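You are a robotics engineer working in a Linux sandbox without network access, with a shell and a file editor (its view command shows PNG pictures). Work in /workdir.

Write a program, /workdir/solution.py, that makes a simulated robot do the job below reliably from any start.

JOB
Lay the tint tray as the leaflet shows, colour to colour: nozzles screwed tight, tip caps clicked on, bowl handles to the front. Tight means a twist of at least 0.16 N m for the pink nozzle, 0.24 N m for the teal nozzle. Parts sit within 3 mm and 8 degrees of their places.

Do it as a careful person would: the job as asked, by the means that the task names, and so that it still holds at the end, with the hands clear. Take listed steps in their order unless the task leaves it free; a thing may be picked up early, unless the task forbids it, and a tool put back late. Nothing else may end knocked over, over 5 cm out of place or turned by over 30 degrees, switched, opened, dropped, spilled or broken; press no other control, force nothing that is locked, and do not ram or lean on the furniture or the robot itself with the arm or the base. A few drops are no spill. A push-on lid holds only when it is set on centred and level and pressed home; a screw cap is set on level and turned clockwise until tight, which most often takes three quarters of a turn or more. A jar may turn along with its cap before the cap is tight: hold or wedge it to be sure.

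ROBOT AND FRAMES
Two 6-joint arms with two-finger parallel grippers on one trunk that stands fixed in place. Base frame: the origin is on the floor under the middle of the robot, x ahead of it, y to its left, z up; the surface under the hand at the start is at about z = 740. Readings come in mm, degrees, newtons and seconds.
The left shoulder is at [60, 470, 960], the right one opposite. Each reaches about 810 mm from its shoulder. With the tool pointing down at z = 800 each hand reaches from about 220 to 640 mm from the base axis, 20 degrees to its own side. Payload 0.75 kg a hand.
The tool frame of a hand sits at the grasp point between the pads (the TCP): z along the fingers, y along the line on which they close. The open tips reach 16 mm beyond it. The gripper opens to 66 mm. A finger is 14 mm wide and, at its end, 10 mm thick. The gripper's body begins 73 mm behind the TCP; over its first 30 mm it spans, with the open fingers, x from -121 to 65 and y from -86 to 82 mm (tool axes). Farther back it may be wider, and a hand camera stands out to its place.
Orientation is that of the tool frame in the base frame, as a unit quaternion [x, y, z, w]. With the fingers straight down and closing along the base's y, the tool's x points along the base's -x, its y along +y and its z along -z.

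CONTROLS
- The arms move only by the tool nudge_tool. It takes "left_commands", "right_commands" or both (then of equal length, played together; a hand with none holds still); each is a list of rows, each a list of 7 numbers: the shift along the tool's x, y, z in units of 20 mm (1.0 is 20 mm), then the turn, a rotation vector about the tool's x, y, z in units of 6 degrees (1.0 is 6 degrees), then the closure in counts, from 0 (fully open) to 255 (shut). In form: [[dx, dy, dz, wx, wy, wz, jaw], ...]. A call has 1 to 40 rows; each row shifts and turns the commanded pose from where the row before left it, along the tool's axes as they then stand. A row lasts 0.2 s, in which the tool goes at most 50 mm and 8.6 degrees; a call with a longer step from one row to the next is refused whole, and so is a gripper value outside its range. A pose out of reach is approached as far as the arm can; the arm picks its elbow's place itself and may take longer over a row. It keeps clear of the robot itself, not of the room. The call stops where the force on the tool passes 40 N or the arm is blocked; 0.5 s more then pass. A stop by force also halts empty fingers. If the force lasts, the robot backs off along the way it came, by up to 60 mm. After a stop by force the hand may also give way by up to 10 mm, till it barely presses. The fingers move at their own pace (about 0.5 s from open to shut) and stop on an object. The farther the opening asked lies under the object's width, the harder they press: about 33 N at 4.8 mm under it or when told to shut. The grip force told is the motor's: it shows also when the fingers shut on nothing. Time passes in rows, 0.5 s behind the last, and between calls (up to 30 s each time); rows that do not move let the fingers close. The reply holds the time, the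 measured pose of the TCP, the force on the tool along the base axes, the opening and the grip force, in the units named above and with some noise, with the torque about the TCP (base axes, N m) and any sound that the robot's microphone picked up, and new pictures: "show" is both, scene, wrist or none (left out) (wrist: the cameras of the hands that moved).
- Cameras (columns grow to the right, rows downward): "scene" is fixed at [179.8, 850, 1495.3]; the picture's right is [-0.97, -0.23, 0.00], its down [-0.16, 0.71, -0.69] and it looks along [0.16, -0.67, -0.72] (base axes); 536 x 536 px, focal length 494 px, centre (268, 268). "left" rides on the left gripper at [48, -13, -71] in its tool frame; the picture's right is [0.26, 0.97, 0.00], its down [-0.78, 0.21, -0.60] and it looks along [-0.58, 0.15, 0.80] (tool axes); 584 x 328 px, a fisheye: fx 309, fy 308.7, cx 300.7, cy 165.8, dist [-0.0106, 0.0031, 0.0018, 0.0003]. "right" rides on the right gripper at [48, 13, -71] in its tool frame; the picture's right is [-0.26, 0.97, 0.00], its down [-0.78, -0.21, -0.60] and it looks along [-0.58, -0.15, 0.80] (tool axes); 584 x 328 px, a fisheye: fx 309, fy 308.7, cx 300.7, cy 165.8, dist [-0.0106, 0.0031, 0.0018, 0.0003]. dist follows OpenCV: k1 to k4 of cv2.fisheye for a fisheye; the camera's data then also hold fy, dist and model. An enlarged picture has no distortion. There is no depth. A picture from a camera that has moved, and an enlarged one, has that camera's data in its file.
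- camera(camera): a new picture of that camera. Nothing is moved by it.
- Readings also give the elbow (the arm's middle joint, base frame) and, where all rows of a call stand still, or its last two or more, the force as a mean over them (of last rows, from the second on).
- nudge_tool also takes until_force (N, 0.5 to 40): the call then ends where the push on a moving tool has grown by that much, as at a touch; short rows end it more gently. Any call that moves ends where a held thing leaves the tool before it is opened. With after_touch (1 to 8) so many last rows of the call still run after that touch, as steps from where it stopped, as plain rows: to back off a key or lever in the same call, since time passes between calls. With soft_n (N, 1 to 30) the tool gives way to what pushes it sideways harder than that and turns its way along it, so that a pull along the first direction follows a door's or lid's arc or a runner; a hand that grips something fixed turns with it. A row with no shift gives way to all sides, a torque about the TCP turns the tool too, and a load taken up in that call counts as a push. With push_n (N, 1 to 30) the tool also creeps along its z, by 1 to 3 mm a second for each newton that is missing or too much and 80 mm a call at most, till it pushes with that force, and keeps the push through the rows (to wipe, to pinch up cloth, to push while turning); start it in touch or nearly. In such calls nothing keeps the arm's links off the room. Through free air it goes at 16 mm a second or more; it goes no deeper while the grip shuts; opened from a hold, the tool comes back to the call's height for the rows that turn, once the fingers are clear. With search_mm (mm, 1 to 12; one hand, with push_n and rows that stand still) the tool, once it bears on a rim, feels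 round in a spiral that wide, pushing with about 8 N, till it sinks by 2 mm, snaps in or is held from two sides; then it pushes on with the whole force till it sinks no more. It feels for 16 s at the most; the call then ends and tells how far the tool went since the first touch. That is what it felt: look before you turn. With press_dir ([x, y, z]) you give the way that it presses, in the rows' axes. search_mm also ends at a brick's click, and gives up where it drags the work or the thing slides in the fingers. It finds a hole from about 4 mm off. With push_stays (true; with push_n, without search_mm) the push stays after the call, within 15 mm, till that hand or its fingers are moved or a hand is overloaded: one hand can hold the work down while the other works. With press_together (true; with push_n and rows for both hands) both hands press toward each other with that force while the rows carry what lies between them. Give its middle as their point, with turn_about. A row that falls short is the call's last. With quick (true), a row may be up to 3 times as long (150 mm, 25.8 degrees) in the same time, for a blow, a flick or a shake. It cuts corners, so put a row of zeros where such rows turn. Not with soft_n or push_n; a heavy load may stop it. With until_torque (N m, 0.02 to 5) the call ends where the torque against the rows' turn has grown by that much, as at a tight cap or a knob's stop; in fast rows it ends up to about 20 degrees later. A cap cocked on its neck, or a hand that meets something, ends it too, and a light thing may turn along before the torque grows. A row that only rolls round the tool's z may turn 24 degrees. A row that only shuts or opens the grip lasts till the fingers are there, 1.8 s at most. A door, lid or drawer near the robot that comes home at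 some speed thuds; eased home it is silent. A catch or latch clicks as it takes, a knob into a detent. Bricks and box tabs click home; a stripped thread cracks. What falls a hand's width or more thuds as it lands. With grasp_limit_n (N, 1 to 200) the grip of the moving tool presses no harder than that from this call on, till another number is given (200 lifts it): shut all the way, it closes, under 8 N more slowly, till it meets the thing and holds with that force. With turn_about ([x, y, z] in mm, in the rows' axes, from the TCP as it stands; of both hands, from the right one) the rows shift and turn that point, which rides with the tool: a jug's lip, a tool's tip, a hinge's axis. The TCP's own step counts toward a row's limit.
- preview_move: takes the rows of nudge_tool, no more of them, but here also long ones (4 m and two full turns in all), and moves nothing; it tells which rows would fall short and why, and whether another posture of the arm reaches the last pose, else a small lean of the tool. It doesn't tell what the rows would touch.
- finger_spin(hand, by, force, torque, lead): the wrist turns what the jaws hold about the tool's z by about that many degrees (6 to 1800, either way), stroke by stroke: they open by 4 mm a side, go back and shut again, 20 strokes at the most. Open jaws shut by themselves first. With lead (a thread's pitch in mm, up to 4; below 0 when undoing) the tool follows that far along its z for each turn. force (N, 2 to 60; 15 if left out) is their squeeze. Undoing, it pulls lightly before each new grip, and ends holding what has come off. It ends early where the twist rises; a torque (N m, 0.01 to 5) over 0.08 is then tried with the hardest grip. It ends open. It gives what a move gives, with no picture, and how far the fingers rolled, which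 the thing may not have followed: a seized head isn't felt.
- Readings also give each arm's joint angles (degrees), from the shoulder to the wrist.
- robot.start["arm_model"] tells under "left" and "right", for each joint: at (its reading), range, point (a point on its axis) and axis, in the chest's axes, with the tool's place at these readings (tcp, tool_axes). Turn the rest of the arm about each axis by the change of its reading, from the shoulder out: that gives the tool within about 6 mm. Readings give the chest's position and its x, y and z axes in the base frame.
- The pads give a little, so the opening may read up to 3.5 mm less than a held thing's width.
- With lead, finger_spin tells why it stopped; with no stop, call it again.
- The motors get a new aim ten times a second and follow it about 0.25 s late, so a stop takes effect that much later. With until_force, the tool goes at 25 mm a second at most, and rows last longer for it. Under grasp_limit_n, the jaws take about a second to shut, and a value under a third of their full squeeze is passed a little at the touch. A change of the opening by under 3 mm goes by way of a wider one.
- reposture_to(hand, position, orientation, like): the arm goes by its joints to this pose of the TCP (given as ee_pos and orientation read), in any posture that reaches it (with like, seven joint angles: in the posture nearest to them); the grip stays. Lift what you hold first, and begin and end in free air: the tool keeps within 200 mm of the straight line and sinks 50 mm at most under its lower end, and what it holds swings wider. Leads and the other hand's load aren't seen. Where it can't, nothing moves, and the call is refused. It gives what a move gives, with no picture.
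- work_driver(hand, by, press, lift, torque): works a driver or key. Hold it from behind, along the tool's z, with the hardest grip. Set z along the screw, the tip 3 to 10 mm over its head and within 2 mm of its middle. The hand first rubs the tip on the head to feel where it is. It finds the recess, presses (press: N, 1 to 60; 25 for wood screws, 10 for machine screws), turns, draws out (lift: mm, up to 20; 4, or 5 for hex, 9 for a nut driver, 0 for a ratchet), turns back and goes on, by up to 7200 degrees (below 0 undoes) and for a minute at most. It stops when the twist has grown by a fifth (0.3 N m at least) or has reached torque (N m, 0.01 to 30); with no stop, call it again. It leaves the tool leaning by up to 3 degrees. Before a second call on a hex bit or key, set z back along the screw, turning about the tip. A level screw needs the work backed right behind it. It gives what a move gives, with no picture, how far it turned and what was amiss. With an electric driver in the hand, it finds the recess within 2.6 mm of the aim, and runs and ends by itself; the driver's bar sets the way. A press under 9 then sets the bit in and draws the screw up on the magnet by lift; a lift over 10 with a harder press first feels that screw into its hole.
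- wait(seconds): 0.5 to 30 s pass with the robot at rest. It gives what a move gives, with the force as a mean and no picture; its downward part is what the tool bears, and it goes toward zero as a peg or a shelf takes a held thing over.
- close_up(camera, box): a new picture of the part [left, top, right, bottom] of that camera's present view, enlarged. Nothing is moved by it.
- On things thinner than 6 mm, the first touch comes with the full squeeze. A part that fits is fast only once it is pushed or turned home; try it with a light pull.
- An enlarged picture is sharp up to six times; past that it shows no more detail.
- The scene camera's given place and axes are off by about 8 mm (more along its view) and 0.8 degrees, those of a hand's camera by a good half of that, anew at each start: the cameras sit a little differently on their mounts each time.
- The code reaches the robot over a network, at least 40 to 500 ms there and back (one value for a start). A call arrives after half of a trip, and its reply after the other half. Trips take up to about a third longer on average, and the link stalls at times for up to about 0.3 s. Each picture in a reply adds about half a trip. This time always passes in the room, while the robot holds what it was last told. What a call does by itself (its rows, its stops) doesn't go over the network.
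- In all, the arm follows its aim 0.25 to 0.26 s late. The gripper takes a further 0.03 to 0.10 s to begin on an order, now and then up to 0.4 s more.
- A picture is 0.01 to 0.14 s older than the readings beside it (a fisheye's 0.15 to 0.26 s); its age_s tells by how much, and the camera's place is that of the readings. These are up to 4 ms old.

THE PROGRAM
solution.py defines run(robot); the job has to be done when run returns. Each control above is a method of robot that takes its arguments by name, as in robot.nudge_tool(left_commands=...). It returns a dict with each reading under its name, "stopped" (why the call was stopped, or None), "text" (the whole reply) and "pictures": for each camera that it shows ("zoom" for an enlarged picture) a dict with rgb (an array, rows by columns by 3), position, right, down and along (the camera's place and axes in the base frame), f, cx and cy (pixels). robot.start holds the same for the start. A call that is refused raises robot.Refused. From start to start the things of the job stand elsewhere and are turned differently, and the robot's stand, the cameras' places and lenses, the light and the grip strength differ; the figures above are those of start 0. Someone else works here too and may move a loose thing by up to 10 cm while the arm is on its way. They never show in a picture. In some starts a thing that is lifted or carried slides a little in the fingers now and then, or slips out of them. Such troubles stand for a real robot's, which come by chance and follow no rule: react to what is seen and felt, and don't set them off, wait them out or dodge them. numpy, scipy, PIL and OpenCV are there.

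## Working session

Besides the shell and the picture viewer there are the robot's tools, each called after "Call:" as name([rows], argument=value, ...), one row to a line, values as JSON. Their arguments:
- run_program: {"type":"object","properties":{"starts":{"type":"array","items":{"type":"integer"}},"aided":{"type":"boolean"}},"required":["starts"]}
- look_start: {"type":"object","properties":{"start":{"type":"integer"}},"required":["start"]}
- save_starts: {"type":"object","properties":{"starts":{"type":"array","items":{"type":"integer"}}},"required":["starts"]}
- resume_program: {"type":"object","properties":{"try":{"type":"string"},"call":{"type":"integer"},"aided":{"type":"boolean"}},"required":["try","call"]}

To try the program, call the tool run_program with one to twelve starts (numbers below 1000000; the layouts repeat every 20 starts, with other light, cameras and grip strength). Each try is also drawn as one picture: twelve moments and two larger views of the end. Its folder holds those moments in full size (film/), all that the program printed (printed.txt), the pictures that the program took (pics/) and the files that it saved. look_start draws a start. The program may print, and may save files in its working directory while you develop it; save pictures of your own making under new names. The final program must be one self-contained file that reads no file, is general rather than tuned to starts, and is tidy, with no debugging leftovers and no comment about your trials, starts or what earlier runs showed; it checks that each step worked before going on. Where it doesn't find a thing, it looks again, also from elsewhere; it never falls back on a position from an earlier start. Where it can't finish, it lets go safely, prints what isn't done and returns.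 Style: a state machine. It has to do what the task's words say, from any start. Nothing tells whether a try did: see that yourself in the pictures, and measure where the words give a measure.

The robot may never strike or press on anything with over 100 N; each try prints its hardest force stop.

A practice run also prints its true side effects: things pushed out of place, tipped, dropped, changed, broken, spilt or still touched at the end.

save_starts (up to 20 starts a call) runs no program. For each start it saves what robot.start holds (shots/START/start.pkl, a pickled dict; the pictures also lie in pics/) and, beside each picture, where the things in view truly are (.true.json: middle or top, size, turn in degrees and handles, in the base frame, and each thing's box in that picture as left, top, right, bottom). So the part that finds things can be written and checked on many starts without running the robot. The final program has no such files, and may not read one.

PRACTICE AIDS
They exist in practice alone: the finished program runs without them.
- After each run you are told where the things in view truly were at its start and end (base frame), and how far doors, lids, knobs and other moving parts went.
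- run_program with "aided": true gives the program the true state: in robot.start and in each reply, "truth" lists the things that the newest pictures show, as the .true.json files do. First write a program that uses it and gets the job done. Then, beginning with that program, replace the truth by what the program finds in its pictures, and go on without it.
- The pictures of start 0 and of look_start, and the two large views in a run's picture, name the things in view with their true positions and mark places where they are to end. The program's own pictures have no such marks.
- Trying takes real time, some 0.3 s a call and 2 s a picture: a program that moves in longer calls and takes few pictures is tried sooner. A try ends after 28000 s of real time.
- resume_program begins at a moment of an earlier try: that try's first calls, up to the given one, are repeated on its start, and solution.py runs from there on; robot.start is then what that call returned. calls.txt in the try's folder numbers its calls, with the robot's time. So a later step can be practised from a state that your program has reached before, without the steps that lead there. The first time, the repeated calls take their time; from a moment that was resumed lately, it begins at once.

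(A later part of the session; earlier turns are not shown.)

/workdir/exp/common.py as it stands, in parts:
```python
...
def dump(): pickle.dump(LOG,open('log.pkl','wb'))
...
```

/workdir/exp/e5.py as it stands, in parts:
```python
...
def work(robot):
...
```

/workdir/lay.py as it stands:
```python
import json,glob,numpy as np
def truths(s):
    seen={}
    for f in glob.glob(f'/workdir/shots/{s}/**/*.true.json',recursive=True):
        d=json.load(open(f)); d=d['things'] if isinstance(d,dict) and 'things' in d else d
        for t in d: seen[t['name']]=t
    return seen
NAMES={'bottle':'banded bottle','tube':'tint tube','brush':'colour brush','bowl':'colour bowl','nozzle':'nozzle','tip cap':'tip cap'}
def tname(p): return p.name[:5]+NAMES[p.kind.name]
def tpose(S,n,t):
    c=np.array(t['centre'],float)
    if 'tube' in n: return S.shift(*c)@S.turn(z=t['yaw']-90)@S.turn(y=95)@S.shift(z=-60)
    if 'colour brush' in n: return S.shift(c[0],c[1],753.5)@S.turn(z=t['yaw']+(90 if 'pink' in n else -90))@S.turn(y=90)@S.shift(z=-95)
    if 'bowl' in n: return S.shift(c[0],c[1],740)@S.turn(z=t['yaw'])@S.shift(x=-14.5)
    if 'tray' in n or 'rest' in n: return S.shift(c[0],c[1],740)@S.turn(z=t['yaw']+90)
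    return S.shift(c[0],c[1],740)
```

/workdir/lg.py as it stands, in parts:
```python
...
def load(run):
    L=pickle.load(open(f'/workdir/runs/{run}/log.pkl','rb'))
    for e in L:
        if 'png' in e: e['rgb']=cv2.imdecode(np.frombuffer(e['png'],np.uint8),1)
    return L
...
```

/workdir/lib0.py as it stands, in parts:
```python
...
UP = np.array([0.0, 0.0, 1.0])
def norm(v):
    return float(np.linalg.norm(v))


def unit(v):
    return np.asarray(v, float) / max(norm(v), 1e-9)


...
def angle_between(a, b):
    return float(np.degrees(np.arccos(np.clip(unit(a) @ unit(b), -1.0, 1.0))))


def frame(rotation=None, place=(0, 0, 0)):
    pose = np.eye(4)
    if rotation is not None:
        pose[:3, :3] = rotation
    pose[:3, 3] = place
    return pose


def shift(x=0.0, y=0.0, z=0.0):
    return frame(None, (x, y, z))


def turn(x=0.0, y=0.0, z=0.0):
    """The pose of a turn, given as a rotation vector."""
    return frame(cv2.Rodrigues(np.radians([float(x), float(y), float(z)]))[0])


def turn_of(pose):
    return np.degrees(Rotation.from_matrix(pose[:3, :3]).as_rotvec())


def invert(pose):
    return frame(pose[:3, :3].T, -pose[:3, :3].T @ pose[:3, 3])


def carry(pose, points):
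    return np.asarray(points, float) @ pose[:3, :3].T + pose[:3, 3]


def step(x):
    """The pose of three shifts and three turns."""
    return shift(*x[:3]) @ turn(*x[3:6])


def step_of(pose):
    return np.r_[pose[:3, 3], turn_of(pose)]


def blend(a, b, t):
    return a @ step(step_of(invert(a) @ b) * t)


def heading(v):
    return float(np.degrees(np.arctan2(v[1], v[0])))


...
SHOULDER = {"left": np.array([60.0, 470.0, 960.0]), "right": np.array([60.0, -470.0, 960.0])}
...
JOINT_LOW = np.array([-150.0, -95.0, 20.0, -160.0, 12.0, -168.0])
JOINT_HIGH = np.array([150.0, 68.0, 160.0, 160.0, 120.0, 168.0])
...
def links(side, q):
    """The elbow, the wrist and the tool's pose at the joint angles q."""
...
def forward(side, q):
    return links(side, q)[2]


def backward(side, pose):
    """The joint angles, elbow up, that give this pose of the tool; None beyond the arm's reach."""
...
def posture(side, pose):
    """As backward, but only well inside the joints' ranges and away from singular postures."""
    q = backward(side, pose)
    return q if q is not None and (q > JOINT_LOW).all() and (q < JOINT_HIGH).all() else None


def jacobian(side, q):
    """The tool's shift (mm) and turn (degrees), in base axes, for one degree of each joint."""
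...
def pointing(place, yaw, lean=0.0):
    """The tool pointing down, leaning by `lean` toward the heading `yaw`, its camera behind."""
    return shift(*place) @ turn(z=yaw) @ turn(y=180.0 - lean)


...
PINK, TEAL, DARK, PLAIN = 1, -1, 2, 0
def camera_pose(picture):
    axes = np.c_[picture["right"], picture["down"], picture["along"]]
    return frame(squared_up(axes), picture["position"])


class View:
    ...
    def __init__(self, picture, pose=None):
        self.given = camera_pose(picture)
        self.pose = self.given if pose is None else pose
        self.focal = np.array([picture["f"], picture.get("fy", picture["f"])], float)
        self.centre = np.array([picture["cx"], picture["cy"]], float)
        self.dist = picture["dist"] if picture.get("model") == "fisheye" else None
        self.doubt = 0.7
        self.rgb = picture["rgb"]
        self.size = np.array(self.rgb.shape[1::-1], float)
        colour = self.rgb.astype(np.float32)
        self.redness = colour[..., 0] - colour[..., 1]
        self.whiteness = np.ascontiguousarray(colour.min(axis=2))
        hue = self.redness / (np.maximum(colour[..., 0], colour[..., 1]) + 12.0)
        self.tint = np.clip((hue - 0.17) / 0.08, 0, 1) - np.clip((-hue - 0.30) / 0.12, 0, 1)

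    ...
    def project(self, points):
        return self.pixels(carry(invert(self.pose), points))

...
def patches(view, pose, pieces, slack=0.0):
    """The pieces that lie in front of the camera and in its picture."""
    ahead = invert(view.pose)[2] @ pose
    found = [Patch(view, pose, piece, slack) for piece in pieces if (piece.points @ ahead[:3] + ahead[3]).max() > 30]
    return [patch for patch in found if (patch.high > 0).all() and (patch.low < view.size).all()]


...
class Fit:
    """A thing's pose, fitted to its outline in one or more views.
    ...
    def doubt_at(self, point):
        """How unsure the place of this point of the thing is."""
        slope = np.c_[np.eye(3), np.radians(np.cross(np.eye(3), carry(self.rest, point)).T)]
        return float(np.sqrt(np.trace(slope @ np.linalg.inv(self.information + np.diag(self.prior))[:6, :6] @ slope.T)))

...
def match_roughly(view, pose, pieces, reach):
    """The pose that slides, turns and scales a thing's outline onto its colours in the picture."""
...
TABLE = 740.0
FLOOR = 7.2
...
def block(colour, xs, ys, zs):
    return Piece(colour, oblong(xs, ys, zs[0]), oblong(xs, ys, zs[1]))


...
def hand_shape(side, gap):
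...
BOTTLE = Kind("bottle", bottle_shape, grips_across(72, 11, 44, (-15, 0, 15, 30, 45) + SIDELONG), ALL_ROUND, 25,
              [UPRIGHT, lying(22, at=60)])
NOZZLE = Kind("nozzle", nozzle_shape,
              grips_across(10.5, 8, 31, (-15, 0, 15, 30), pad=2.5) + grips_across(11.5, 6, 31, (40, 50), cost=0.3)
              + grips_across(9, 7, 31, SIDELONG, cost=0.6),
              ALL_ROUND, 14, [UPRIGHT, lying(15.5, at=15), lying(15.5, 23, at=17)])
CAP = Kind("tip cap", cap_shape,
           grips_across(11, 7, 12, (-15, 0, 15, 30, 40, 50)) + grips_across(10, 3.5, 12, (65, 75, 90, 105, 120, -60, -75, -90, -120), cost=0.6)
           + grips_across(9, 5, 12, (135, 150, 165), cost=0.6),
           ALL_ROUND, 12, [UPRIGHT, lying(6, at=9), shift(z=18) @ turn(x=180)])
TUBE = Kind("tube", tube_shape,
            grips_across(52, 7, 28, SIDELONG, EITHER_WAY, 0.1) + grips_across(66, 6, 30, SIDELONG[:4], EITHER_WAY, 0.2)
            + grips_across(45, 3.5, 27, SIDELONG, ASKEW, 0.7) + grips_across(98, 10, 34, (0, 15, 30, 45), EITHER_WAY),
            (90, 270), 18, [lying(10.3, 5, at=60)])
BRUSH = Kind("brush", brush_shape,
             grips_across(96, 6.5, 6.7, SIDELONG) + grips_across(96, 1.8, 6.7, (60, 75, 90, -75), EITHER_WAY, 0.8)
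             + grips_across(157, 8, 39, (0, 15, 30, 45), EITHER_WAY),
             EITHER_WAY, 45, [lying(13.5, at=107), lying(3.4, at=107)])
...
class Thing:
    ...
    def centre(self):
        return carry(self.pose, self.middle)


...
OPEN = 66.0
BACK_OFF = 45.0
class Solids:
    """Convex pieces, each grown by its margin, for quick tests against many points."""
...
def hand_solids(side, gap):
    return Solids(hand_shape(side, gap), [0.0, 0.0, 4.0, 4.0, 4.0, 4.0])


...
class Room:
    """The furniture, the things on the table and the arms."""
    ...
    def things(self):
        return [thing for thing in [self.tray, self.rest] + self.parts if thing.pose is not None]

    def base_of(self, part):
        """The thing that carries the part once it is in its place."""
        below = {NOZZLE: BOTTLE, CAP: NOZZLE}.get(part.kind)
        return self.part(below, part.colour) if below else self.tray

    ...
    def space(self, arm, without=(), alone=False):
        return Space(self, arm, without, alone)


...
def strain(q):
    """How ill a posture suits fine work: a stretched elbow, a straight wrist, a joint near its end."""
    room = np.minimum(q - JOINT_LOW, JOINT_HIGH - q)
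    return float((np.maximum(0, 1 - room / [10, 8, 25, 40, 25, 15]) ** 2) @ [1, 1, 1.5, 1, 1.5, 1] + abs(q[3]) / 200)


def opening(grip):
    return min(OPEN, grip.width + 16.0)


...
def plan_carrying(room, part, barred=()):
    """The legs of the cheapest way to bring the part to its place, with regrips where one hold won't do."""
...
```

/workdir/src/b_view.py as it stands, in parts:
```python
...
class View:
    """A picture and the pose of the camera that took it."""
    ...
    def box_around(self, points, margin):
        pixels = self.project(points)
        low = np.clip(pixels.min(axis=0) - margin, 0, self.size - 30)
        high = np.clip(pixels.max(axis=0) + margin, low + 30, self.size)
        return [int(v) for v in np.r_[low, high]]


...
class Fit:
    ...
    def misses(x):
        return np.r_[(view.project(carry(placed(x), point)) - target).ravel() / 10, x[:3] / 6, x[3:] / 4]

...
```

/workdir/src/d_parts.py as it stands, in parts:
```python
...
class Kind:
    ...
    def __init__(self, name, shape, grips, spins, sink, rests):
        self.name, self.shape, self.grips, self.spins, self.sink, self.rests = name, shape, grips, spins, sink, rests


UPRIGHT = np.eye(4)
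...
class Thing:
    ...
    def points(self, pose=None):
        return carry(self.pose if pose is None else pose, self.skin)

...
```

```bash
cd /workdir && cat > src/g_arm.py <<'EOF'
# ---------------------------------------------------------------- ways through the room

CRUISE = TABLE + 135.0


class Trouble(Exception):
    """A step did not work out as it should."""


def stride(a, b):
    """How far apart two poses of the tool are; a degree counts as 5 mm."""
    way = step_of(invert(a) @ b)
    return max(norm(way[:3]), 5.0 * norm(way[3:]))


def joint_line(side, a, b):
    count = int(max(np.abs(b - a) * [9, 10, 8, 5, 5, 5]) / 16) + 1
    return [a + (b - a) * (i + 1) / count for i in range(count)]


def tool_line(side, a, b):
    """The postures along the straight line between two poses; None if one is out of reach."""
    count = int(stride(a, b) / 12) + 1
    path = [backward(side, blend(a, b, i / count)) for i in range(count + 1)]
    if any(q is None or (q < JOINT_LOW - 1.5).any() or (q > JOINT_HIGH + 1.5).any() for q in path):
        return None
    return path[1:] if np.abs(np.diff(path, axis=0)).max() < 20 else None


def paced(side, path, pace):
    """Postures one row apart along a path, setting off and arriving gently."""
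    poses = [forward(side, q) for q in path]
    run = np.cumsum([0.0] + [stride(a, b) + 1e-6 for a, b in zip(poses, poses[1:])])
    marks = [0.0]
    while marks[-1] < run[-1]:
        marks.append(marks[-1] + min(pace, 6 + 0.7 * marks[-1], 4 + 0.4 * (run[-1] - marks[-1])))
    return list(np.stack([np.interp(marks[1:], run, column) for column in np.transpose(path)], axis=1))


class Router:
    """Finds one arm's way: up from between the things, over them, and down again."""

    def __init__(self, room, arm):
        self.side, self.space, self.load = arm.side, room.space(arm), arm.load
        self.gap = arm.gap if arm.load else arm.opening
        self.solids = arm.load and Solids(arm.load.pieces, [0.0] * len(arm.load.pieces), arm.load.grip)
        self.points = np.concatenate([one.points for one in (hand_solids(arm.side, OPEN), self.solids) if one])
        self.level = arm.load is not None and arm.load.kind is BOTTLE and arm.load.pose[2, 2] > 0.9

    def lowest(self, q):
        pose = forward(self.side, q)
        return (self.points @ pose[2, :3]).min() + pose[2, 3]

    def clearance(self, q):
        return self.space.clearance(q, self.gap, self.solids)

    def passes(self, path, margin, height=0.0):
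        path = path[len(path) // 2::-1] + path[len(path) // 2 + 1:]
        if self.level and any((forward(self.side, q) @ self.load.grip)[2, 2] < 0.93 for q in path):
            return False
        return all(self.lowest(q) >= height for q in path) and all(self.clearance(q) >= margin for q in path)

    def climb(self, q):
        pose, rise = forward(self.side, q), CRUISE - self.lowest(q)
        inward = unit(np.r_[(SHOULDER[self.side] - pose[:3, 3])[:2], 0.0])
        margin, best = min(self.clearance(q), 12.0) - 1.0, [q]
        for slant in (0 * inward, 0.4 * inward, -0.7 * pose[:3, 2], inward, -0.5 * inward, 2 * inward):
            way = UP + slant * [1, 1, 0]
            for share in (1.0, 0.6, 0.3) if rise > 2 else ():
                path = tool_line(self.side, pose, shift(*way * rise * share) @ pose)
                if path and self.lowest(path[-1]) > self.lowest(best[-1]) + 5 and self.passes(path, margin):
                    best = [q] + path
        return best

    def stopovers(self, a, b):
        """Postures high over the table by way of which the arm may get from a to b."""
        chance, poses = np.random.default_rng(0), [forward(self.side, q) for q in (a, b)]
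        for count in range(1500):
            place = blend(*poses, chance.random())[:3, 3] + (chance.normal(size=3) + [0, 0, 0.5]) * min(30 + count, 150)
            turned = turn(z=chance.uniform(-180, 180)) @ poses[count % 2] if count % 3 else blend(*poses, chance.random())
            q = posture(self.side, frame(turned[:3, :3], place))
            if q is not None:
                yield q

    def cruise(self, a, b):
        margin = min(self.clearance(a), self.clearance(b), 22.0) - 1.0
        height = min(self.lowest(a), self.lowest(b), CRUISE) - 12.0

        def link(a, b):
            lines = (joint_line(self.side, a, b), tool_line(self.side, forward(self.side, a), forward(self.side, b)))
            return next(([a] + line for line in lines if line and self.passes(line, margin, height)), None)

        direct = link(a, b)
        if direct:
            return [direct]
        outs, ins = [], []
        for via in itertools.islice((q for q in self.stopovers(a, b) if self.passes([q], margin, height)), 120):
            out, back = link(a, via), link(via, b)
            if out and back:
                return [out, back]
            pairs = [(out, other) for other in ins[-4:] if out] + [(other, back) for other in outs[-4:] if back]
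            for first, last in pairs:
                middle = link(first[-1], last[0])
                if middle:
                    return [first, middle, last]
            outs, ins = outs + [out] * bool(out), ins + [back] * bool(back)
        raise Trouble("the %s arm finds no free way" % self.side)

    def way(self, start, goal):
        up, down = self.climb(start), self.climb(goal)[::-1]
        return [path for path in [up] + self.cruise(up[-1], down[0]) + [down] if len(path) > 1]


# ---------------------------------------------------------------- the arms

#                      waist, shoulder, elbow, forearm, wrist, roll
LAG_RISING = np.array([-0.22, 0.40, -0.30, -0.17, -0.15, -0.2])
LAG_FALLING = np.array([0.20, 2.40, 0.80, 0.20, 0.30, 0.2])
LAG_LIMIT = np.array([0.3, 1.6, 0.9, 0.3, 0.4, 0.3])
LEARNING = np.array([0.3, 0.6, 0.5, 0.15, 0.2, 0.15])
EFFORT = np.array([0.5, 1.2, 0.8, 0.4, 0.4, 0.2])
STIFFNESS = np.radians([60.0, 265.0, 260.0, 10.4, 37.5, 10.4])


class Arm:
    """One arm. Poses and joint angles are true ones: the readings plus the calibrated offsets.

    A joint comes to rest a `lag` off its command, which depends on the way it came. The lags are
    learnt from the moves through free air and are added to the commands in advance.
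    """

    def __init__(self, robot, side, room):
        self.robot, self.side, self.room = robot, side, room
        self.lens = View(robot.start["pictures"][side])
        self.offset = np.zeros(6)
        self.lag = np.array([LAG_RISING, LAG_FALLING])
        self.sightings = []
        self.opening = OPEN
        self.load = None
        self.read(robot.start)
        self.given_mount = self.mount = invert(self.reading) @ self.lens.given
        self.command = self.reading
        self.home = self.q

    def read(self, reply):
        side = self.side
        self.reply = reply
        self.reading = frame(Rotation.from_quat(reply[side + "_orientation"]).as_matrix(), reply[side + "_ee_pos"])
        self.gap = reply[side + "_finger_gap"]
        self.twist = float(np.dot(reply[side + "_ft_torque"], self.reading[:3, 2]))
        self._stands_at(self.reading)
        if "commanded pose is now the measured" in reply["text"]:
            self.command = self.reading

    def _stands_at(self, reading):
        self.angles = backward(self.side, reading)
        if self.angles is None:
            j, way = self.reply[self.side + "_joint angles"], 1 if self.side == "left" else -1
            self.angles = np.array([-way * j[0], j[1], j[3], way * j[4], j[5], way * j[6]])
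        if self.load:
            self.load.pose = self.pose @ self.load.grip

    @property
    def q(self):
        return self.angles + self.offset

    @property
    def pose(self):
        return forward(self.side, self.q)

    def take_over(self):
        """Gives the arm a command that is known exactly, where it stands."""
        goal = forward(self.side, self.angles - self.lag.mean(axis=0))
        turned = Rotation.from_matrix(goal[:3, :3]).as_quat()
        try:
            reply = self.robot.reposture_to(hand=self.side, position=goal[:3, 3].tolist(), orientation=turned.tolist())
        except self.robot.Refused:
            return
        self.command = goal
        self.read(reply)

    def send(self, goals, **options):
        """Plays rows through these commanded poses."""
        rows, poses, pose = [], [], self.command
        jaw = int(round(np.clip(255 * (1 - self.opening / OPEN), 0, 255)))
        for goal in goals:
            count = int(stride(pose, goal) / 42) + 1
            for target in [blend(pose, goal, (i + 1) / count) for i in range(count)]:
                way = step_of(invert(pose) @ target).round(5)
                rows.append(np.r_[way[:3] / 20, way[3:] / 6].tolist() + [jaw])
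                pose = pose @ step(way)
                poses.append(pose)
        for first in range(0, len(rows), 40):
            reply = self.robot.nudge_tool(**{self.side + "_commands": rows[first:first + 40]}, **options)
            self.command = poses[first:first + 40][-1]
            self.read(reply)
            if reply["stopped"]:
                raise Trouble("the %s arm was stopped: %s" % (self.side, reply["stopped"]))

    def set_fingers(self, opening, **options):
        self.opening = opening
        self.send([self.command] * 3, **options)

    def aim(self, q, push):
        """The command for resting at q, leaning into each joint's friction by `push` (-1 to 1)."""
        return q - self.offset - self.lag.mean(axis=0) + (self.lag[1] - self.lag[0]) / 2 * push

    def pressure(self, force):
        """What to add to the command for the tool to press with this force."""
        return np.degrees(jacobian(self.side, self.q)[:3].T @ force) / 1000 / STIFFNESS

    def drive(self, aims):
        self.send([forward(self.side, aim) for aim in aims])

    def learn(self, aim, moved):
        for j in np.flatnonzero(np.abs(moved) > 0.3):
            way, usual = (0, LAG_RISING) if moved[j] > 0 else (1, LAG_FALLING)
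            lag = np.clip(self.angles[j] - aim[j], usual[j] - LAG_LIMIT[j], usual[j] + LAG_LIMIT[j])
            self.lag[way, j] += LEARNING[j] * (lag - self.lag[way, j])
        self.lag[1] = np.maximum(self.lag[1], self.lag[0] + 0.5 * (LAG_FALLING - LAG_RISING))

    def follow(self, path, free=True, extra=0.0):
        """Moves through the postures in `path`, one row each; `extra` is added to the commands."""
        travel, push, aims = np.zeros(6), np.zeros(6), []
        for q, change in zip(path, np.diff(np.r_[[self.q], path], axis=0)):
            travel = np.where(travel * change >= 0, travel, 0.0) + change
            push = np.clip(push + change / 0.12, -1, 1)
            aims.append(self.aim(q, push) + extra)
        self.drive(aims + [aims[-1]] * 2 + [self.aim(path[-1], 0.0) + extra] * free)
        if free:
            self.learn(aims[-1], np.where(np.abs(travel) > 0.8, travel, 0.0))

    def travel(self, goal):
        """Goes to this posture, keeping clear of everything."""
        paths = Router(self.room, self).way(self.q, goal)
        self.follow([q for path in paths for q in paced(self.side, path, 38.0)])

    def slide(self, goal, pace=15.0):
        """Goes to this pose along a straight line."""
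        path = tool_line(self.side, self.pose, goal)
        if path is None:
            raise Trouble("the %s arm can't reach along its line" % self.side)
        self.follow(paced(self.side, [self.q] + path, pace))

    def settle(self, goal, point=(0, 0, 0), axis=UP, across=0.7, along=1.5, tries=8, rest=True):
        """Works the tool's `point` onto its place at the pose `goal`; returns by how much it still misses."""
        lengthwise = np.outer(axis, axis)
        weight = np.eye(6) * 1.1
        weight[:3, :3] = (np.eye(3) - lengthwise) / across + lengthwise / along
        drift = np.zeros(6)
        for attempt in range(tries + 1):
            pose, before, half = self.pose, self.q, (self.lag[1] - self.lag[0]) / 2
            miss = np.r_[carry(goal, point) - carry(pose, point), turn_of(goal @ invert(pose))]
            if attempt == tries or (norm((weight @ miss)[:3]) < 1.0 and norm(miss[3:]) < 1.2):
                return miss[:3]
            slope = jacobian(self.side, before)
            slope[:3] += np.cross(np.radians(slope[3:]).T, pose[:3, :3] @ point).T
            change = np.linalg.lstsq(np.r_[weight @ slope, np.diag(EFFORT * 0.6)], np.r_[weight @ miss, np.zeros(6)], rcond=None)[0]
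            push = np.clip(change * 5 / half, -1, 1)
            aim = self.aim(before + change, push) + drift
            self.drive([aim] * 2 + [aim - half * push] * rest)
            moved = self.q - before
            self.learn(aim - drift, np.where((np.abs(push) == 1) & (moved * change > 0), moved, 0.0))
            stuck = (np.abs(moved) < 0.3 * np.abs(change)) & (np.abs(push) > 0.5)
            drift += np.where(stuck, 0.12 * half * np.sign(change), 0.0) + 0.25 * np.clip(change - moved, -0.4, 0.4)

    def steer(self, goal, point=(0, 0, 0), pace=8.0, across=1.2):
        """Goes toward this pose in short, corrected steps; returns how far short of it the tool was held up."""
        start = self.pose
        way = carry(goal, point) - carry(start, point)
        count = int(norm(way) / pace) + 1
        for i in range(count):
            miss = self.settle(blend(start, goal, (i + 1) / count), point, unit(way), across, 2.0, tries=3, rest=False)
            if miss @ unit(way) > 4.0:
                break
        return float((carry(goal, point) - carry(self.pose, point)) @ unit(way))

    def camera_at(self, pose):
        """The hand camera's plain view as it would stand at this pose of the tool."""
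        self.lens.pose = pose @ self.mount
        return self.lens

    def look(self, points=None, span=120.0):
        """An undistorted picture around these points, at least `span` wide there, or of all that the camera sees."""
        lens = self.camera_at(self.pose)
        box = [0, 0, int(lens.size[0]), int(lens.size[1])] if points is None else lens.box_around(points, span)
        view = View(self.robot.close_up(camera=self.side, box=box)["pictures"]["zoom"])
        self._stands_at(view.given @ invert(self.given_mount) if points is None else self.reading)
        view.pose = self.pose @ self.mount @ invert(self.reading @ self.given_mount) @ view.given
        return view
EOF
grep -n "box_around" -A6 src/b_view.py | head; python - <<'EOF'
import sys;sys.path.insert(0,'/workdir')
from lg import *
L=load('008_start14')
c=[e for e in L if e['tag']=='cal'][0]
np.set_printoptions(precision=2,suppress=True,linewidth=190)
for e in L[:12]:
    if 'png' in e: print(e['tag'],e['f'],e['c'],e['rgb'].shape,(np.linalg.inv(e['tool'])@e['pose'])[:3,2])
EOF
```

```text
50:    def box_around(self, points, margin):
51-        pixels = self.project(points)
52-        low = np.clip(pixels.min(axis=0) - margin, 0, self.size - 30)
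53-        high = np.clip(pixels.max(axis=0) + margin, low + 30, self.size)
54-        return [int(v) for v in np.r_[low, high]]
55-
56-
pink banded bottle 1069.7 [276.8 631.6] (584, 584, 3) [-0.57 -0.16  0.81]
pink banded bottle 1066.2 [277.  614.3] (584, 584, 3) [-0.57 -0.16  0.81]
pink banded bottle 1407.1 [297.8 651.1] (584, 584, 3) [-0.57 -0.16  0.81]
pink banded bottle 1793.1 [343.9 804.9] (584, 584, 3) [-0.57 -0.16  0.81]
teal nozzle 2111.7 [274.8 899.8] (584, 584, 3) [-0.57 -0.16  0.81]
teal nozzle 1986.6 [286.  900.7] (584, 584, 3) [-0.57 -0.16  0.81]
teal nozzle 2178.6 [293.3 937.6] (584, 584, 3) [-0.57 -0.16  0.81]
teal nozzle 2178.6 [315.7 939.1] (584, 584, 3) [-0.57 -0.16  0.81]
pink tip cap 2178.6 [286.  952.2] (584, 584, 3) [-0.57 -0.16  0.81]
pink tip cap 2178.6 [289.4 964.4] (584, 584, 3) [-0.57 -0.16  0.81]
pink tip cap 2178.6 [282.6 956.6] (584, 584, 3) [-0.57 -0.16  0.81]
```

```bash
cd /workdir && python - <<'EOF'
import re
s=open('src/g_arm.py').read()
s=s.replace('''        self._stands_at(view.given @ invert(self.given_mount) if points is None else self.reading)
        view.pose = self.pose @ self.mount @ invert(self.reading @ self.given_mount) @ view.given
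''','''        self._stands_at(view.given @ invert(self.given_mount))
        view.pose, view.side = self.pose @ self.mount, self.side
''')
open('src/g_arm.py','w').write(s)
s=open('src/b_view.py').read()
s=s.replace('''    def box_around(self, points, margin):
        pixels = self.project(points)
        low = np.clip(pixels.min(axis=0) - margin, 0, self.size - 30)
        high = np.clip(pixels.max(axis=0) + margin, low + 30, self.size)
        return [int(v) for v in np.r_[low, high]]
''','''    def scale_at(self, point):
        """Pixels to the mm at this point."""
        return self.focal[0] / max(norm(point - self.pose[:3, 3]), 40.0)

    def box_around(self, points, span):
        """The part of the picture that shows these points, at least `span` wide where they are."""
        pixels = np.clip(self.project(points), 0, self.size)
        low, high = pixels.min(axis=0), pixels.max(axis=0)
        half = np.minimum(max((high - low).max() + 16, span * self.scale_at(np.mean(points, axis=0))), self.size) / 2
        middle = np.clip((low + high) / 2, half, self.size - half)
        return [int(v) for v in np.r_[middle - half, middle + half]]
''')
s=s.replace("        self.doubt = 0.7\n","        self.doubt, self.side = 0.7, None\n")
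open('src/b_view.py','w').write(s)
EOF
cat > src/h_sight.py <<'EOF'
# ---------------------------------------------------------------- looking at things

LIMB = [block(PLAIN, (-42, 42), (-42, 42), (-30, 330))]
TRAY_CORNERS = np.array([[x, y, z] for x in (-82, 92) for y in (-150, 150) for z in (FLOOR, 40)])


def along(start, end):
    """A pose at `start` whose z points to `end`."""
    z = unit(end - start)
    y = unit(np.cross(UP, z))
    return frame(np.c_[np.cross(y, z), y, z], start)


@functools.lru_cache(maxsize=None)
def hand_pieces(side, gap):
    return hand_shape(side, gap)


class Sight:
    """Measures where things are, with the hand cameras."""

    def __init__(self, room):
        self.room = room

    def blockers(self, view, subject, postures=None):
        """All else that the view shows, as patches."""
        found = []
        for thing in self.room.things():
            if thing is not subject:
                found += patches(view, thing.pose, thing.pieces, 1.0 * view.scale_at(thing.centre()))
        for arm in self.room.arms:
            elbow, wrist, pose = links(arm.side, (postures or {}).get(arm.side, arm.q))
            hand = hand_pieces(arm.side, float(round(arm.gap)))
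            found += patches(view, pose, hand[:2] if view.side == arm.side else hand, 1.5 * view.scale_at(pose[:3, 3]))
            if view.side != arm.side:
                found += patches(view, along(SHOULDER[arm.side], elbow), LIMB) + patches(view, along(elbow, wrist), LIMB)
        return found

    def freedom(self, thing, off):
        """The axes in which a thing may be out of its believed pose by about `off`, and how far in each."""
        if thing.grip is not None:
            tool = thing.pose @ invert(thing.grip)
            return tool @ shift(4, 0, 10), [off, 0.7, off, 1.5 * off, 3 * off, off]
        spin = 0.0 if thing.kind in (BOTTLE, NOZZLE, CAP) else 2.0 * off
        if thing.seated:
            return thing.pose, [off, off, off, off, off, 2 * spin]
        level = shift(*thing.centre()) @ turn(z=heading(thing.pose[:3, 2]))
        if abs(thing.pose[2, 2]) < 0.7:
            return level, [off, off, 1.2, {TUBE: 8.0, BRUSH: 3.0}.get(thing.kind, 0.0), 1.5, 2.0 * off]
        return level, [off, off, 1.0, 0.5, 0.5, spin / 4 if thing is self.room.tray else spin]

    def fit(self, thing, views, off=2.5):
        about, spread = self.freedom(thing, off)
        first = float(np.clip(2.0 * off * max(view.scale_at(thing.centre()) for view in views), 8, 36))
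        reaches = np.geomspace(first, 3.0, 5).round().tolist() + [3.0]
        return Fit(views, thing.pieces, thing.pose, spread, about, [self.blockers(view, thing) for view in views], reaches)

    def refit(self, thing, views, off=2.5):
        """Moves the thing's believed pose onto what the views show; returns the fit, or None if it isn't there."""
        fit = self.fit(thing, views, off)
        if fit.count < 20 or fit.support < 0.45:
            return None
        if thing.grip is not None:
            thing.grip = thing.grip @ invert(thing.pose) @ fit.pose
        thing.pose = fit.pose
        return fit

    def viewpoints(self, arm, target, distances, leans, aside=0.0):
        """Free postures from which the arm's camera has the target in sight, clear of its fingers."""
        router = Router(self.room, arm)
        ray = unit(arm.mount[:3, :3] @ [aside, -0.15, 1.0])
        for distance, lean, yaw in itertools.product(distances, leans, range(0, 360, 20)):
            pose = pointing((0, 0, 0), yaw, lean)
            pose[:3, 3] = target - pose[:3, :3] @ (arm.mount[:3, 3] + ray * distance)
            q = posture(arm.side, pose)
            if q is not None and strain(q) < 1.5 and router.passes([q], 25.0, CRUISE):
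                yield q

    def sight_tray(self, arm, reach):
        """Looks at the tray and keeps its pose as the hand camera sees it; tells whether it was seen well."""
        tray = self.room.tray
        view = arm.look(carry(tray.pose, TRAY_CORNERS))
        rough = match_roughly(view, tray.pose, tray.pieces, reach)
        fit = Fit([view], tray.pieces, rough, [30, 30, 30, 10, 10, 10], about=view.pose, reaches=(14, 10, 7, 4, 3, 3))
        if fit.support < 0.5 or fit.count < 120:
            return False
        doubt = np.linalg.inv(fit.information[:6, :6] + 1e-6 * np.eye(6)) + np.diag([0.3] * 3 + [0.06] * 3) ** 2
        arm.sightings.append((arm.angles, invert(view.pose) @ fit.pose, np.linalg.cholesky(np.linalg.inv(doubt)).T))
        return True

    def calibrate(self):
        """Fits the joints' offsets, the cameras' mounts and the tray's pose to all sightings of the tray."""
        arms, guess = self.room.arms, self.room.tray.pose
        spread = np.r_[np.tile([3, 2, 2, 5, 3, 4, 4, 4, 4, 0.3, 0.3, 0.3], len(arms)), 30, 30, 10]

        def tray_at(x):
            return shift(*guess[:2, 3] + x[-3:-1], TABLE) @ turn(z=heading(guess[:3, 0]) + x[-1])

        def misses(x):
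            found = [x / spread]
            for k, arm in enumerate(arms):
                mount = arm.given_mount @ step(x[12 * k + 6:12 * k + 12])
                for angles, seen, weight in arm.sightings:
                    camera = forward(arm.side, angles + x[12 * k:12 * k + 6]) @ mount
                    found.append(weight @ step_of(invert(camera) @ tray_at(x) @ invert(seen)))
            return np.concatenate(found)

        x = least_squares(misses, np.zeros(len(spread)), loss="soft_l1", f_scale=2.0, x_scale=spread).x
        for k, arm in enumerate(arms):
            arm.offset = x[12 * k:12 * k + 6]
            arm.mount = arm.given_mount @ step(x[12 * k + 6:12 * k + 12])
        self.room.tray.pose = tray_at(x)


def spread_out(items, count, key):
    """So many of the items, as unlike each other as may be."""
    keys, chosen = np.array([key(item) for item in items]), [0]
    while len(chosen) < min(count, len(items)):
        chosen.append(int(cdist(keys, keys[chosen]).min(axis=1).argmax()))
    return [items[k] for k in chosen] if items else []


EOF
cat > exp/harness.py <<'EOF'


# ================================================================ DEV HARNESS
import pickle, time, base64, zlib, traceback, builtins
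np.set_printoptions(precision=2,suppress=True,linewidth=190)
LOG=[];DEV=dict(calls=0,truth={},t=0.0,checkpoints={},cpu=time.process_time())
def note(*a): print('[%d %.0fs]'%(DEV['calls'],DEV['t']),*a)
class Logged:
    def __init__(s,robot):
        s.r=robot;s.Refused=robot.Refused;s.start=dict(robot.start);s._truth(robot.start)
    def _truth(s,r):
        if r.get('truth'):
            for t in r['truth']: DEV['truth'][t['name']]=dict(t,call=DEV['calls'])
    def __getattr__(s,name):
        def call(**k):
            DEV['calls']+=1
            r=getattr(s.r,name)(**k);s._truth(r);DEV['t']=r.get('time_s',DEV['t'])
            e=dict(tag='call',n=DEV['calls'],name=name,args={a:b for a,b in k.items() if 'commands' not in a},reply={a:b for a,b in r.items() if a not in('pictures','truth','text')})
            extra=[l for l in r['text'].split('\n') if l.strip() and not l.startswith(('left_','right_','time_s','chest')) and name!='close_up']
            if extra: e['extra']=extra;note('   text:',' | '.join(extra)[:400])
            LOG.append(e);return r
        return call
TN={'bottle':'banded bottle','tube':'tint tube','brush':'colour brush','bowl':'colour bowl','nozzle':'nozzle','tip cap':'tip cap'}
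def tname(p): return p.name[:5]+TN[p.kind.name] if p.kind else {'tray':'tint tray'}.get(p.name,p.name)
def tpose(n,t):
    c=np.array(t['centre'],float)
    if 'tube' in n: return shift(*c)@turn(z=t['yaw']-90)@turn(y=95)@shift(z=-60)
    if 'colour brush' in n: return shift(c[0],c[1],753.5)@turn(z=t['yaw']+(90 if 'pink' in n else -90))@turn(y=90)@shift(z=-95)
    if 'bowl' in n: return shift(c[0],c[1],740)@turn(z=t['yaw'])@shift(x=-14.5)
    if 'tray' in n or 'rest' in n: return shift(c[0],c[1],740)@turn(z=t['yaw']+90)
    return shift(c[0],c[1],740)
def versus(thing):
    t=DEV['truth'].get(tname(thing))
    if not t or DEV['calls']-t['call']>0 or thing.pose is None: return ''
    mid=thing.centre() if thing.name!='tray' else carry(thing.pose,[0,0,26])
    return 'err %s tilt true %s mine %.1f'%(mid-np.array(t['centre']),t.get('tilt'),angle_between(thing.pose[:3,2],UP))
_look=Arm.look
def look(s,*a,**k):
    v=_look(s,*a,**k);v.n=DEV['calls']
    LOG.append(dict(tag='view',n=v.n,side=s.side,png=cv2.imencode('.png',v.rgb)[1].tobytes(),pose=v.pose.copy(),f=v.focal[0],c=v.centre,state=state(s.room),truth={n:t for n,t in DEV['truth'].items() if t['call']==v.n}));return v
Arm.look=look
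_refit=Sight.refit;_fit=Sight.fit
def fit(s,thing,views,*a,**k):
    DEV['fit']=f=_fit(s,thing,views,*a,**k);LOG.append(dict(tag='fit',name=thing.name,views=[getattr(v,'n',None) for v in views],before=thing.pose.copy(),pose=f.pose,count=f.count,support=f.support));return f
def refit(s,thing,views,*a,**k):
    b=thing.pose.copy();r=_refit(s,thing,views,*a,**k);f=DEV['fit']
    note('  fit',thing.name,'OK' if r else 'FAILED','n',f.found,'sup %.2f'%f.support,'moved',carry(f.pose,thing.middle)-carry(b,thing.middle),'%.1fdeg'%norm(turn_of(f.pose@invert(b))),'doubt %.1f'%f.doubt_at([0,0,0]),versus(thing));return r
Sight.fit=fit;Sight.refit=refit
PLAINTYPES=(int,float,bool,str,type(None),np.ndarray,np.floating,np.bool_)
def state(room):
    plain=lambda o,skip:{k:(v.copy() if isinstance(v,np.ndarray) else v) for k,v in vars(o).items() if isinstance(v,PLAINTYPES) and k not in skip}
    return dict(corner=room.corner,things={t.name:plain(t,('skin','middle','kind')) for t in [room.tray,room.rest]+room.parts},
        arms={a.side:dict(plain(a,('load',)),load=a.load and a.load.name) for a in room.arms})
def checkpoint(room,name):
    DEV['checkpoints'][DEV['calls']]=dict(state(room),name=name,lens=DEV['lens'],truth=dict(DEV['truth']),calls=DEV['calls']);note('CHECKPOINT',name)
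def restore(room,c):
    room.corner=c['corner'];by={t.name:t for t in [room.tray,room.rest]+room.parts}
    for n,d in c['things'].items(): vars(by[n]).update(d)
    for a in room.arms:
        vars(a).update(c['arms'][a.side]);a.load=a.load and by[a.load]
def harness(robot,work):
    c=pickle.loads(zlib.decompress(base64.b64decode(RESUME))) if RESUME else None
    r=Logged(robot)
    if c:
        DEV['calls']=c['calls'];DEV['truth']=dict(c['truth']);r.start=dict(c['arms']['left']['reply0'],pictures=c['lens']) if 0 else dict(r.start,pictures=c['lens'])
        if 'left_ee_pos' not in r.start: r.start=dict(r.wait(seconds=0.5),pictures=c['lens'])
    DEV['lens']={s:dict(p,rgb=np.zeros_like(p['rgb'])) for s,p in r.start['pictures'].items()}
    try: work(r,c)
    except Exception: print(traceback.format_exc())
    finally:
        note('END cpu %.0f'%(time.process_time()-DEV['cpu']));pickle.dump(LOG,open('log.pkl','wb'));pickle.dump(DEV['checkpoints'],open('checkpoints.pkl','wb'))
EOF
cat > bld.py <<'EOF'
"""bld.py EXP [RUN CALL]: builds solution.py from src + harness + exp, optionally with a checkpoint"""
import sys,glob,pickle,zlib,base64
src=''.join(open(f).read().rstrip('\n')+'\n\n\n' for f in sorted(glob.glob('/workdir/src/[a-z]_*.py')))
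open('/workdir/lib0.py','w').write(src)
if sys.argv[1]=='final': open('/workdir/solution.py','w').write(src.rstrip('\n')+'\n');sys.exit()
res=''
if len(sys.argv)>2:
    C=pickle.load(open(f'/workdir/runs/{sys.argv[2]}/checkpoints.pkl','rb'))
    if len(sys.argv)==3: [print(k,c['name']) for k,c in C.items()];sys.exit()
    res=base64.b64encode(zlib.compress(pickle.dumps(C[int(sys.argv[3])]))).decode()
out=src+open('/workdir/exp/harness.py').read()+'RESUME=%r\n'%res+open(f'/workdir/exp/{sys.argv[1]}.py').read()
compile(out,'solution.py','exec');open('/workdir/solution.py','w').write(out)
EOF
```

```text
(no output)
```

```bash
cd /workdir && cat > src/i_skills.py <<'EOF'
# ---------------------------------------------------------------- handling the parts


class Hands:
    """The skills: each one checks its own work and raises Trouble where it did not work out."""

    def __init__(self, room, sight):
        self.room, self.sight = room, sight

    def park(self, arm):
        if np.abs(arm.q - arm.home).max() > 6:
            arm.travel(arm.home)

    def go(self, arm, pose):
        q = backward(arm.side, pose)
        if q is None or (q < JOINT_LOW - 1.5).any() or (q > JOINT_HIGH + 1.5).any():
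            raise Trouble("the %s arm can't reach there" % arm.side)
        arm.travel(q)

    def pick(self, part, leg):
        arm, grip, planned = leg.arm, leg.grip, part.centre()

        def tool():
            return part.pose @ turn(z=leg.angle) @ grip.pose

        def aim_anew(off):
            if not self.sight.refit(part, [arm.look(part.points())], off):
                raise Trouble("the %s is not where it was" % part.name)
            if norm(part.centre() - planned) > 10:
                raise Trouble("the %s has moved" % part.name)

        arm.opening = opening(grip)
        self.go(arm, tool() @ shift(z=-BACK_OFF))
        aim_anew(3.0)
        arm.steer(tool() @ shift(z=-8), pace=14, across=2.0)
        aim_anew(1.5)
        arm.steer(tool())
        note('miss', arm.settle(tool(), along=1.0))
        arm.set_fingers(0.0, grasp_limit_n=part.kind.force)
        note('gap', arm.gap, arm.reply[arm.side + '_finger_force'], 'part in tool', step_of(invert(arm.pose) @ tool()))
        if not grip.width - 5 < arm.gap < grip.width + 4:
            raise Trouble("the fingers did not close on the %s" % part.name)
        part.grip = invert(arm.pose) @ part.pose
        part.grip[1, 3] -= (invert(arm.pose) @ tool())[1, 3]
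        arm.load, part.seated = part, False
        arm.steer(shift(z=leg.start.lift) @ arm.pose, pace=16, across=2.0)
        if not self.sight.refit(part, [arm.look(part.points())], 2.0):
            raise Trouble("the %s is not in the hand" % part.name)

    def bring(self, part, leg):
        """Brings the held part to just over its place and returns the tool's pose for each height over that."""
        arm = leg.arm
        base = self.room.base_of(part) if leg.end.socketed else self.room.tray
        place = invert(base.pose) @ leg.end.pose @ turn(z=leg.spin)

        def tool(height):
            return base.pose @ shift(z=height) @ place @ invert(part.grip)

        sink = part.kind.sink if leg.end.socketed else 0.0
        self.go(arm, tool(leg.end.lift))
        for height, off in ((sink + 9.0, 2.5), (sink + 3.0, 1.0)):
            view = arm.look(np.r_[part.points(), part.points(base.pose @ place)], 220.0)
            if not self.sight.refit(part, [view], off):
                raise Trouble("the %s is not in the hand" % part.name)
            self.sight.refit(base, [view], off)
            arm.steer(tool(height), part.grip[:3, 3])
            note('miss', arm.settle(tool(height), part.grip[:3, 3], across=off / 2))
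        return tool

    def place(self, part, leg):
        arm = leg.arm
        tool = self.bring(part, leg)
        short = arm.steer(tool(0.0), part.grip[:3, 3], pace=6)
        note('short', short, arm.reply[arm.side + '_contact_force'])
        self.sight.refit(part, [arm.look(part.points())], 1.5)
        self.release(arm, leg.grip)
        part.seated = leg.end.socketed
        self.sight.refit(part, [arm.look(part.points())], 2.0)

    def release(self, arm, grip):
        arm.drive([arm.aim(arm.q, 0.0)])
        arm.set_fingers(opening(grip))
        arm.load.grip = arm.load = None
        arm.steer(arm.pose @ shift(z=-BACK_OFF), pace=16, across=2.5)
EOF
python - <<'EOF'
s=open('/workdir/src/d_parts.py').read()
s=s.replace("        self.name, self.shape, self.grips, self.spins, self.sink, self.rests = name, shape, grips, spins, sink, rests\n","        self.name, self.shape, self.grips, self.spins, self.sink, self.rests = name, shape, grips, spins, sink, rests\n        self.force = 25.0\n")
open('/workdir/src/d_parts.py','w').write(s)
EOF
cat > exp/x1.py <<'EOF'
def run(robot): harness(robot,work)
def setup(robot,c):
    room=Room();room.arms=[Arm(robot,s,room) for s in('left','right')];sight=Sight(room);hands=Hands(room,sight)
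    if c: restore(room,c);return room,sight,hands
    T=DEV['truth'];room.tray.pose=tpose('tray',T['tint tray']);tr=room.tray.pose[:2,3]
    room.corner=np.array([180+50*np.round((tr[0]-322)/50),np.round((tr[1]-5)/50)*50-370])
    L,R=room.arms;L.home=posture('left',pointing([200,640,1080],0));R.home=posture('right',pointing([60,-190,1080],90))
    for a in room.arms: a.take_over()
    hands.park(R)
    for a in room.arms:
        qs=list(sight.viewpoints(a,carry(room.tray.pose,[10,0,20]),(270,330,390),(-20,0,20,40)))
        note(a.side,len(qs),'viewpoints')
        for q in sorted(spread_out(qs,7,lambda q:q/[20,20,20,30,25,70]),key=lambda q:q[5]):
            a.travel(q);note(q,a.q-q,sight.sight_tray(a,60))
        hands.park(a)
    sight.calibrate();note(room.tray.pose[:3,3],L.offset,R.offset)
    for p in room.parts+[room.rest]:
        if tname(p) in T: p.pose=tpose(tname(p),T[tname(p)])
        else: note('NO TRUTH',p.name)
    checkpoint(room,'calibrated')
    return room,sight,hands
def legs(room,hands,part):
    way=plan_carrying(room,part)
    note(part.name,[(l.arm.side,part.kind.grips.index(l.grip),l.angle,round(l.cost,1)) for l in way])
    for a in room.arms:
        if a is not way[0].arm: hands.park(a)
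    return way
def work(robot,c):
    room,sight,hands=setup(robot,c)
    for part in room.parts[:3]:
        while not part.seated:
            leg=legs(room,hands,part)[0]
            hands.pick(part,leg)
            if part.kind is NOZZLE and leg.end.socketed:
                checkpoint(room,'nozzle picked');tool=hands.bring(part,leg);checkpoint(room,'nozzle over');return
            hands.place(part,leg);checkpoint(room,part.name+' placed')
EOF
python bld.py x1 && cat > sim.py <<'EOF'
"""a crude stand-in robot for smoke tests: kinematics only, black pictures"""
import pickle,numpy as np,sys,importlib.util,os
from lay import truths
def load(path='/workdir/solution.py'):
    sp=importlib.util.spec_from_file_location('sol',path);m=importlib.util.module_from_spec(sp);sp.loader.exec_module(m);return m
class Fake:
    class Refused(Exception): pass
    def __init__(s,S,st):
        s.S=S;s.start=pickle.load(open(f'/workdir/shots/{st}/start.pkl','rb'));s.start['truth']=list(truths(st).values());s.r=dict(s.start)
        s.cmd={d:S.frame(S.Rotation.from_quat(s.start[d+'_orientation']).as_matrix(),s.start[d+'_ee_pos']) for d in('left','right')}
        s.mount={d:S.invert(s.cmd[d])@S.camera_pose(s.start['pictures'][d]) for d in s.cmd};s.act=dict(s.cmd);s.q={d:S.backward(d,s.cmd[d]) for d in s.cmd};s.t=0
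    def go(s,d):
        S=s.S;c=S.backward(d,s.cmd[d]);assert c is not None
        s.q[d]=np.clip(s.q[d],c+S.LAG_RISING,c+S.LAG_FALLING);s.act[d]=S.forward(d,s.q[d])
    def reply(s):
        r=dict(s.r,stopped=None,text='',pictures={},time_s=s.t)
        for d,p in s.act.items(): r[d+'_ee_pos']=p[:3,3].tolist();r[d+'_orientation']=s.S.Rotation.from_matrix(p[:3,:3]).as_quat().tolist()
        return r
    def reposture_to(s,hand,position,orientation): s.cmd[hand]=s.S.frame(s.S.Rotation.from_quat(orientation).as_matrix(),position);s.go(hand);return s.reply()
    def nudge_tool(s,**k):
        for d in s.cmd:
            for row in k.get(d+'_commands',[]):
                assert np.linalg.norm(row[:3])*20<=50 and np.linalg.norm(row[3:6])*6<=8.6,row
                s.cmd[d]=s.cmd[d]@s.S.step(np.r_[np.array(row[:3])*20,np.array(row[3:6])*6]);s.go(d);s.t+=.2;s.r[d+'_finger_gap']=max(66*(1-row[6]/255),s.width)
        return s.reply()
    width=0
    def wait(s,seconds): return s.reply()
    def close_up(s,camera,box):
        p=s.act[camera]@s.mount[camera];f=309*584/max(box[2]-box[0],box[3]-box[1])
        return dict(text='',stopped=None,pictures=dict(zoom=dict(rgb=np.zeros((584,584,3),np.uint8),position=p[:3,3],right=p[:3,0],down=p[:3,1],along=p[:3,2],f=f,cx=(300-box[0])*f/309,cy=(166-box[1])*f/309)))
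if __name__=='__main__':
    S=load();r=Fake(S,int(sys.argv[1]));os.chdir('/tmp')
    S.Sight.refit=lambda s,t,v,*a,**k:s.fit(t,v,*a,**k)
    pick=S.Hands.pick
    def p(s,part,leg,*a):
        r.width=leg.grip.width;return pick(s,part,leg,*a)
    S.Hands.pick=p
    S.run(r)
EOF
export OMP_NUM_THREADS=1 OPENBLAS_NUM_THREADS=1; time python sim.py 3 2>&1 | tail -60
```

```text
[3 4s] left 73 viewpoints
[5 11s] [ -52.5    25.09   68.03  -11.26   70.17 -145.23] [-0. -0.  0. -0. -0. -0.] False
[7 14s] [ -22.24   51.53   26.88   18.81  110.17 -112.56] [-0.  0. -0. -0.  0.  0.] False
[9 17s] [-21.73   4.94 103.22  21.03  68.96 -85.39] [-0. -0. -0. -0. -0.  0.] False
[11 20s] [-51.04 -17.3  127.56   3.99  50.04 -10.99] [-0. -0.  0.  0.  0. -0.] False
[13 24s] [-47.54  52.56  30.56  19.01 104.02  71.03] [-0. -0.  0. -0. -0.  0.] False
[15 27s] [-78.94  23.11  84.88 -21.02  69.35  85.97] [ 0.  0. -0.  0. -0. -0.] False
[17 31s] [-46.19  34.36  63.9   17.03  70.44 122.05] [ 0. -0.  0.  0. -0.  0.] False
[18 36s] right 32 viewpoints
[20 43s] [  53.73   51.77   32.16   -8.9    78.14 -153.28] [ 0. -0.  0.  0. -0.  0.] False
[22 47s] [ 85.45  45.07  39.23  19.98  93.81 -83.78] [ 0. -0.  0.  0. -0. -0.] False
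[24 50s] [ 83.76  20.5   81.15  19.02  70.26 -68.97] [ 0. -0.  0.  0. -0. -0.] False
[26 52s] [ 65.81  31.52  49.27   0.    99.21 -25.81] [-0.  0. -0. -0.  0.  0.] False
[28 54s] [ 61.48  -2.55 112.58   0.66  49.97  -1.82] [ 0.  0. -0.  0.  0. -0.] False
[30 57s] [ 38.79  20.02  89.91 -19.92  61.64  69.45] [-0. -0.  0. -0. -0.  0.] False
[32 61s] [ 61.23  50.41  34.76  17.51  85.13 118.77] [-0.  0. -0. -0.  0.  0.] False
[33 65s] [378.  47. 740.] [0. 0. 0. 0. 0. 0.] [0. 0. 0. 0. 0. 0.]
[33 65s] CHECKPOINT calibrated
[33 65s] pink bottle [('right', 4, 300, np.float64(2.5))]
[41 74s] miss [-0.13 -0.17 -0.7 ]
[42 74s] gap 44 0.0 part in tool [ 0.44 -0.2   0.55 -0.1  -0.01 -0.04]
[50 83s] miss [ 0.33 -0.14 -0.11]
[52 83s] miss [ 0.33 -0.14 -0.1 ]
[57 85s] short 0.464665176806273 [-1.2, -0.5, -0.8]
[66 88s] CHECKPOINT pink bottle placed
[66 88s] teal bottle [('right', 3, 30, np.float64(1.9))]
[75 97s] miss [ 0.25 -0.27 -0.01]
[76 97s] gap 44 0.0 part in tool [-0.07 -0.36  0.05  0.04  0.25  0.03]
[84 105s] miss [ 0.1   0.01 -0.14]
[86 105s] miss [ 0.1   0.   -0.13]
[91 107s] short 0.13483746064935562 [-1.2, -0.5, -0.8]
[98 109s] CHECKPOINT teal bottle placed
[98 109s] pink nozzle [('right', 3, 315, np.float64(2.9))]
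[106 118s] miss [ 0.19  0.08 -0.15]
[107 119s] gap 31 0.0 part in tool [ 0.01  0.19  0.16  0.3  -0.03 -0.03]
[111 120s] CHECKPOINT nozzle picked
[115 127s] miss [-0.05  0.   -0.12]
[117 127s] miss [-0.06 -0.01 -0.12]
[117 127s] CHECKPOINT nozzle over
[117 127s] END cpu 20
real	0m21.193s
user	0m17.990s
sys	0m3.002s
```

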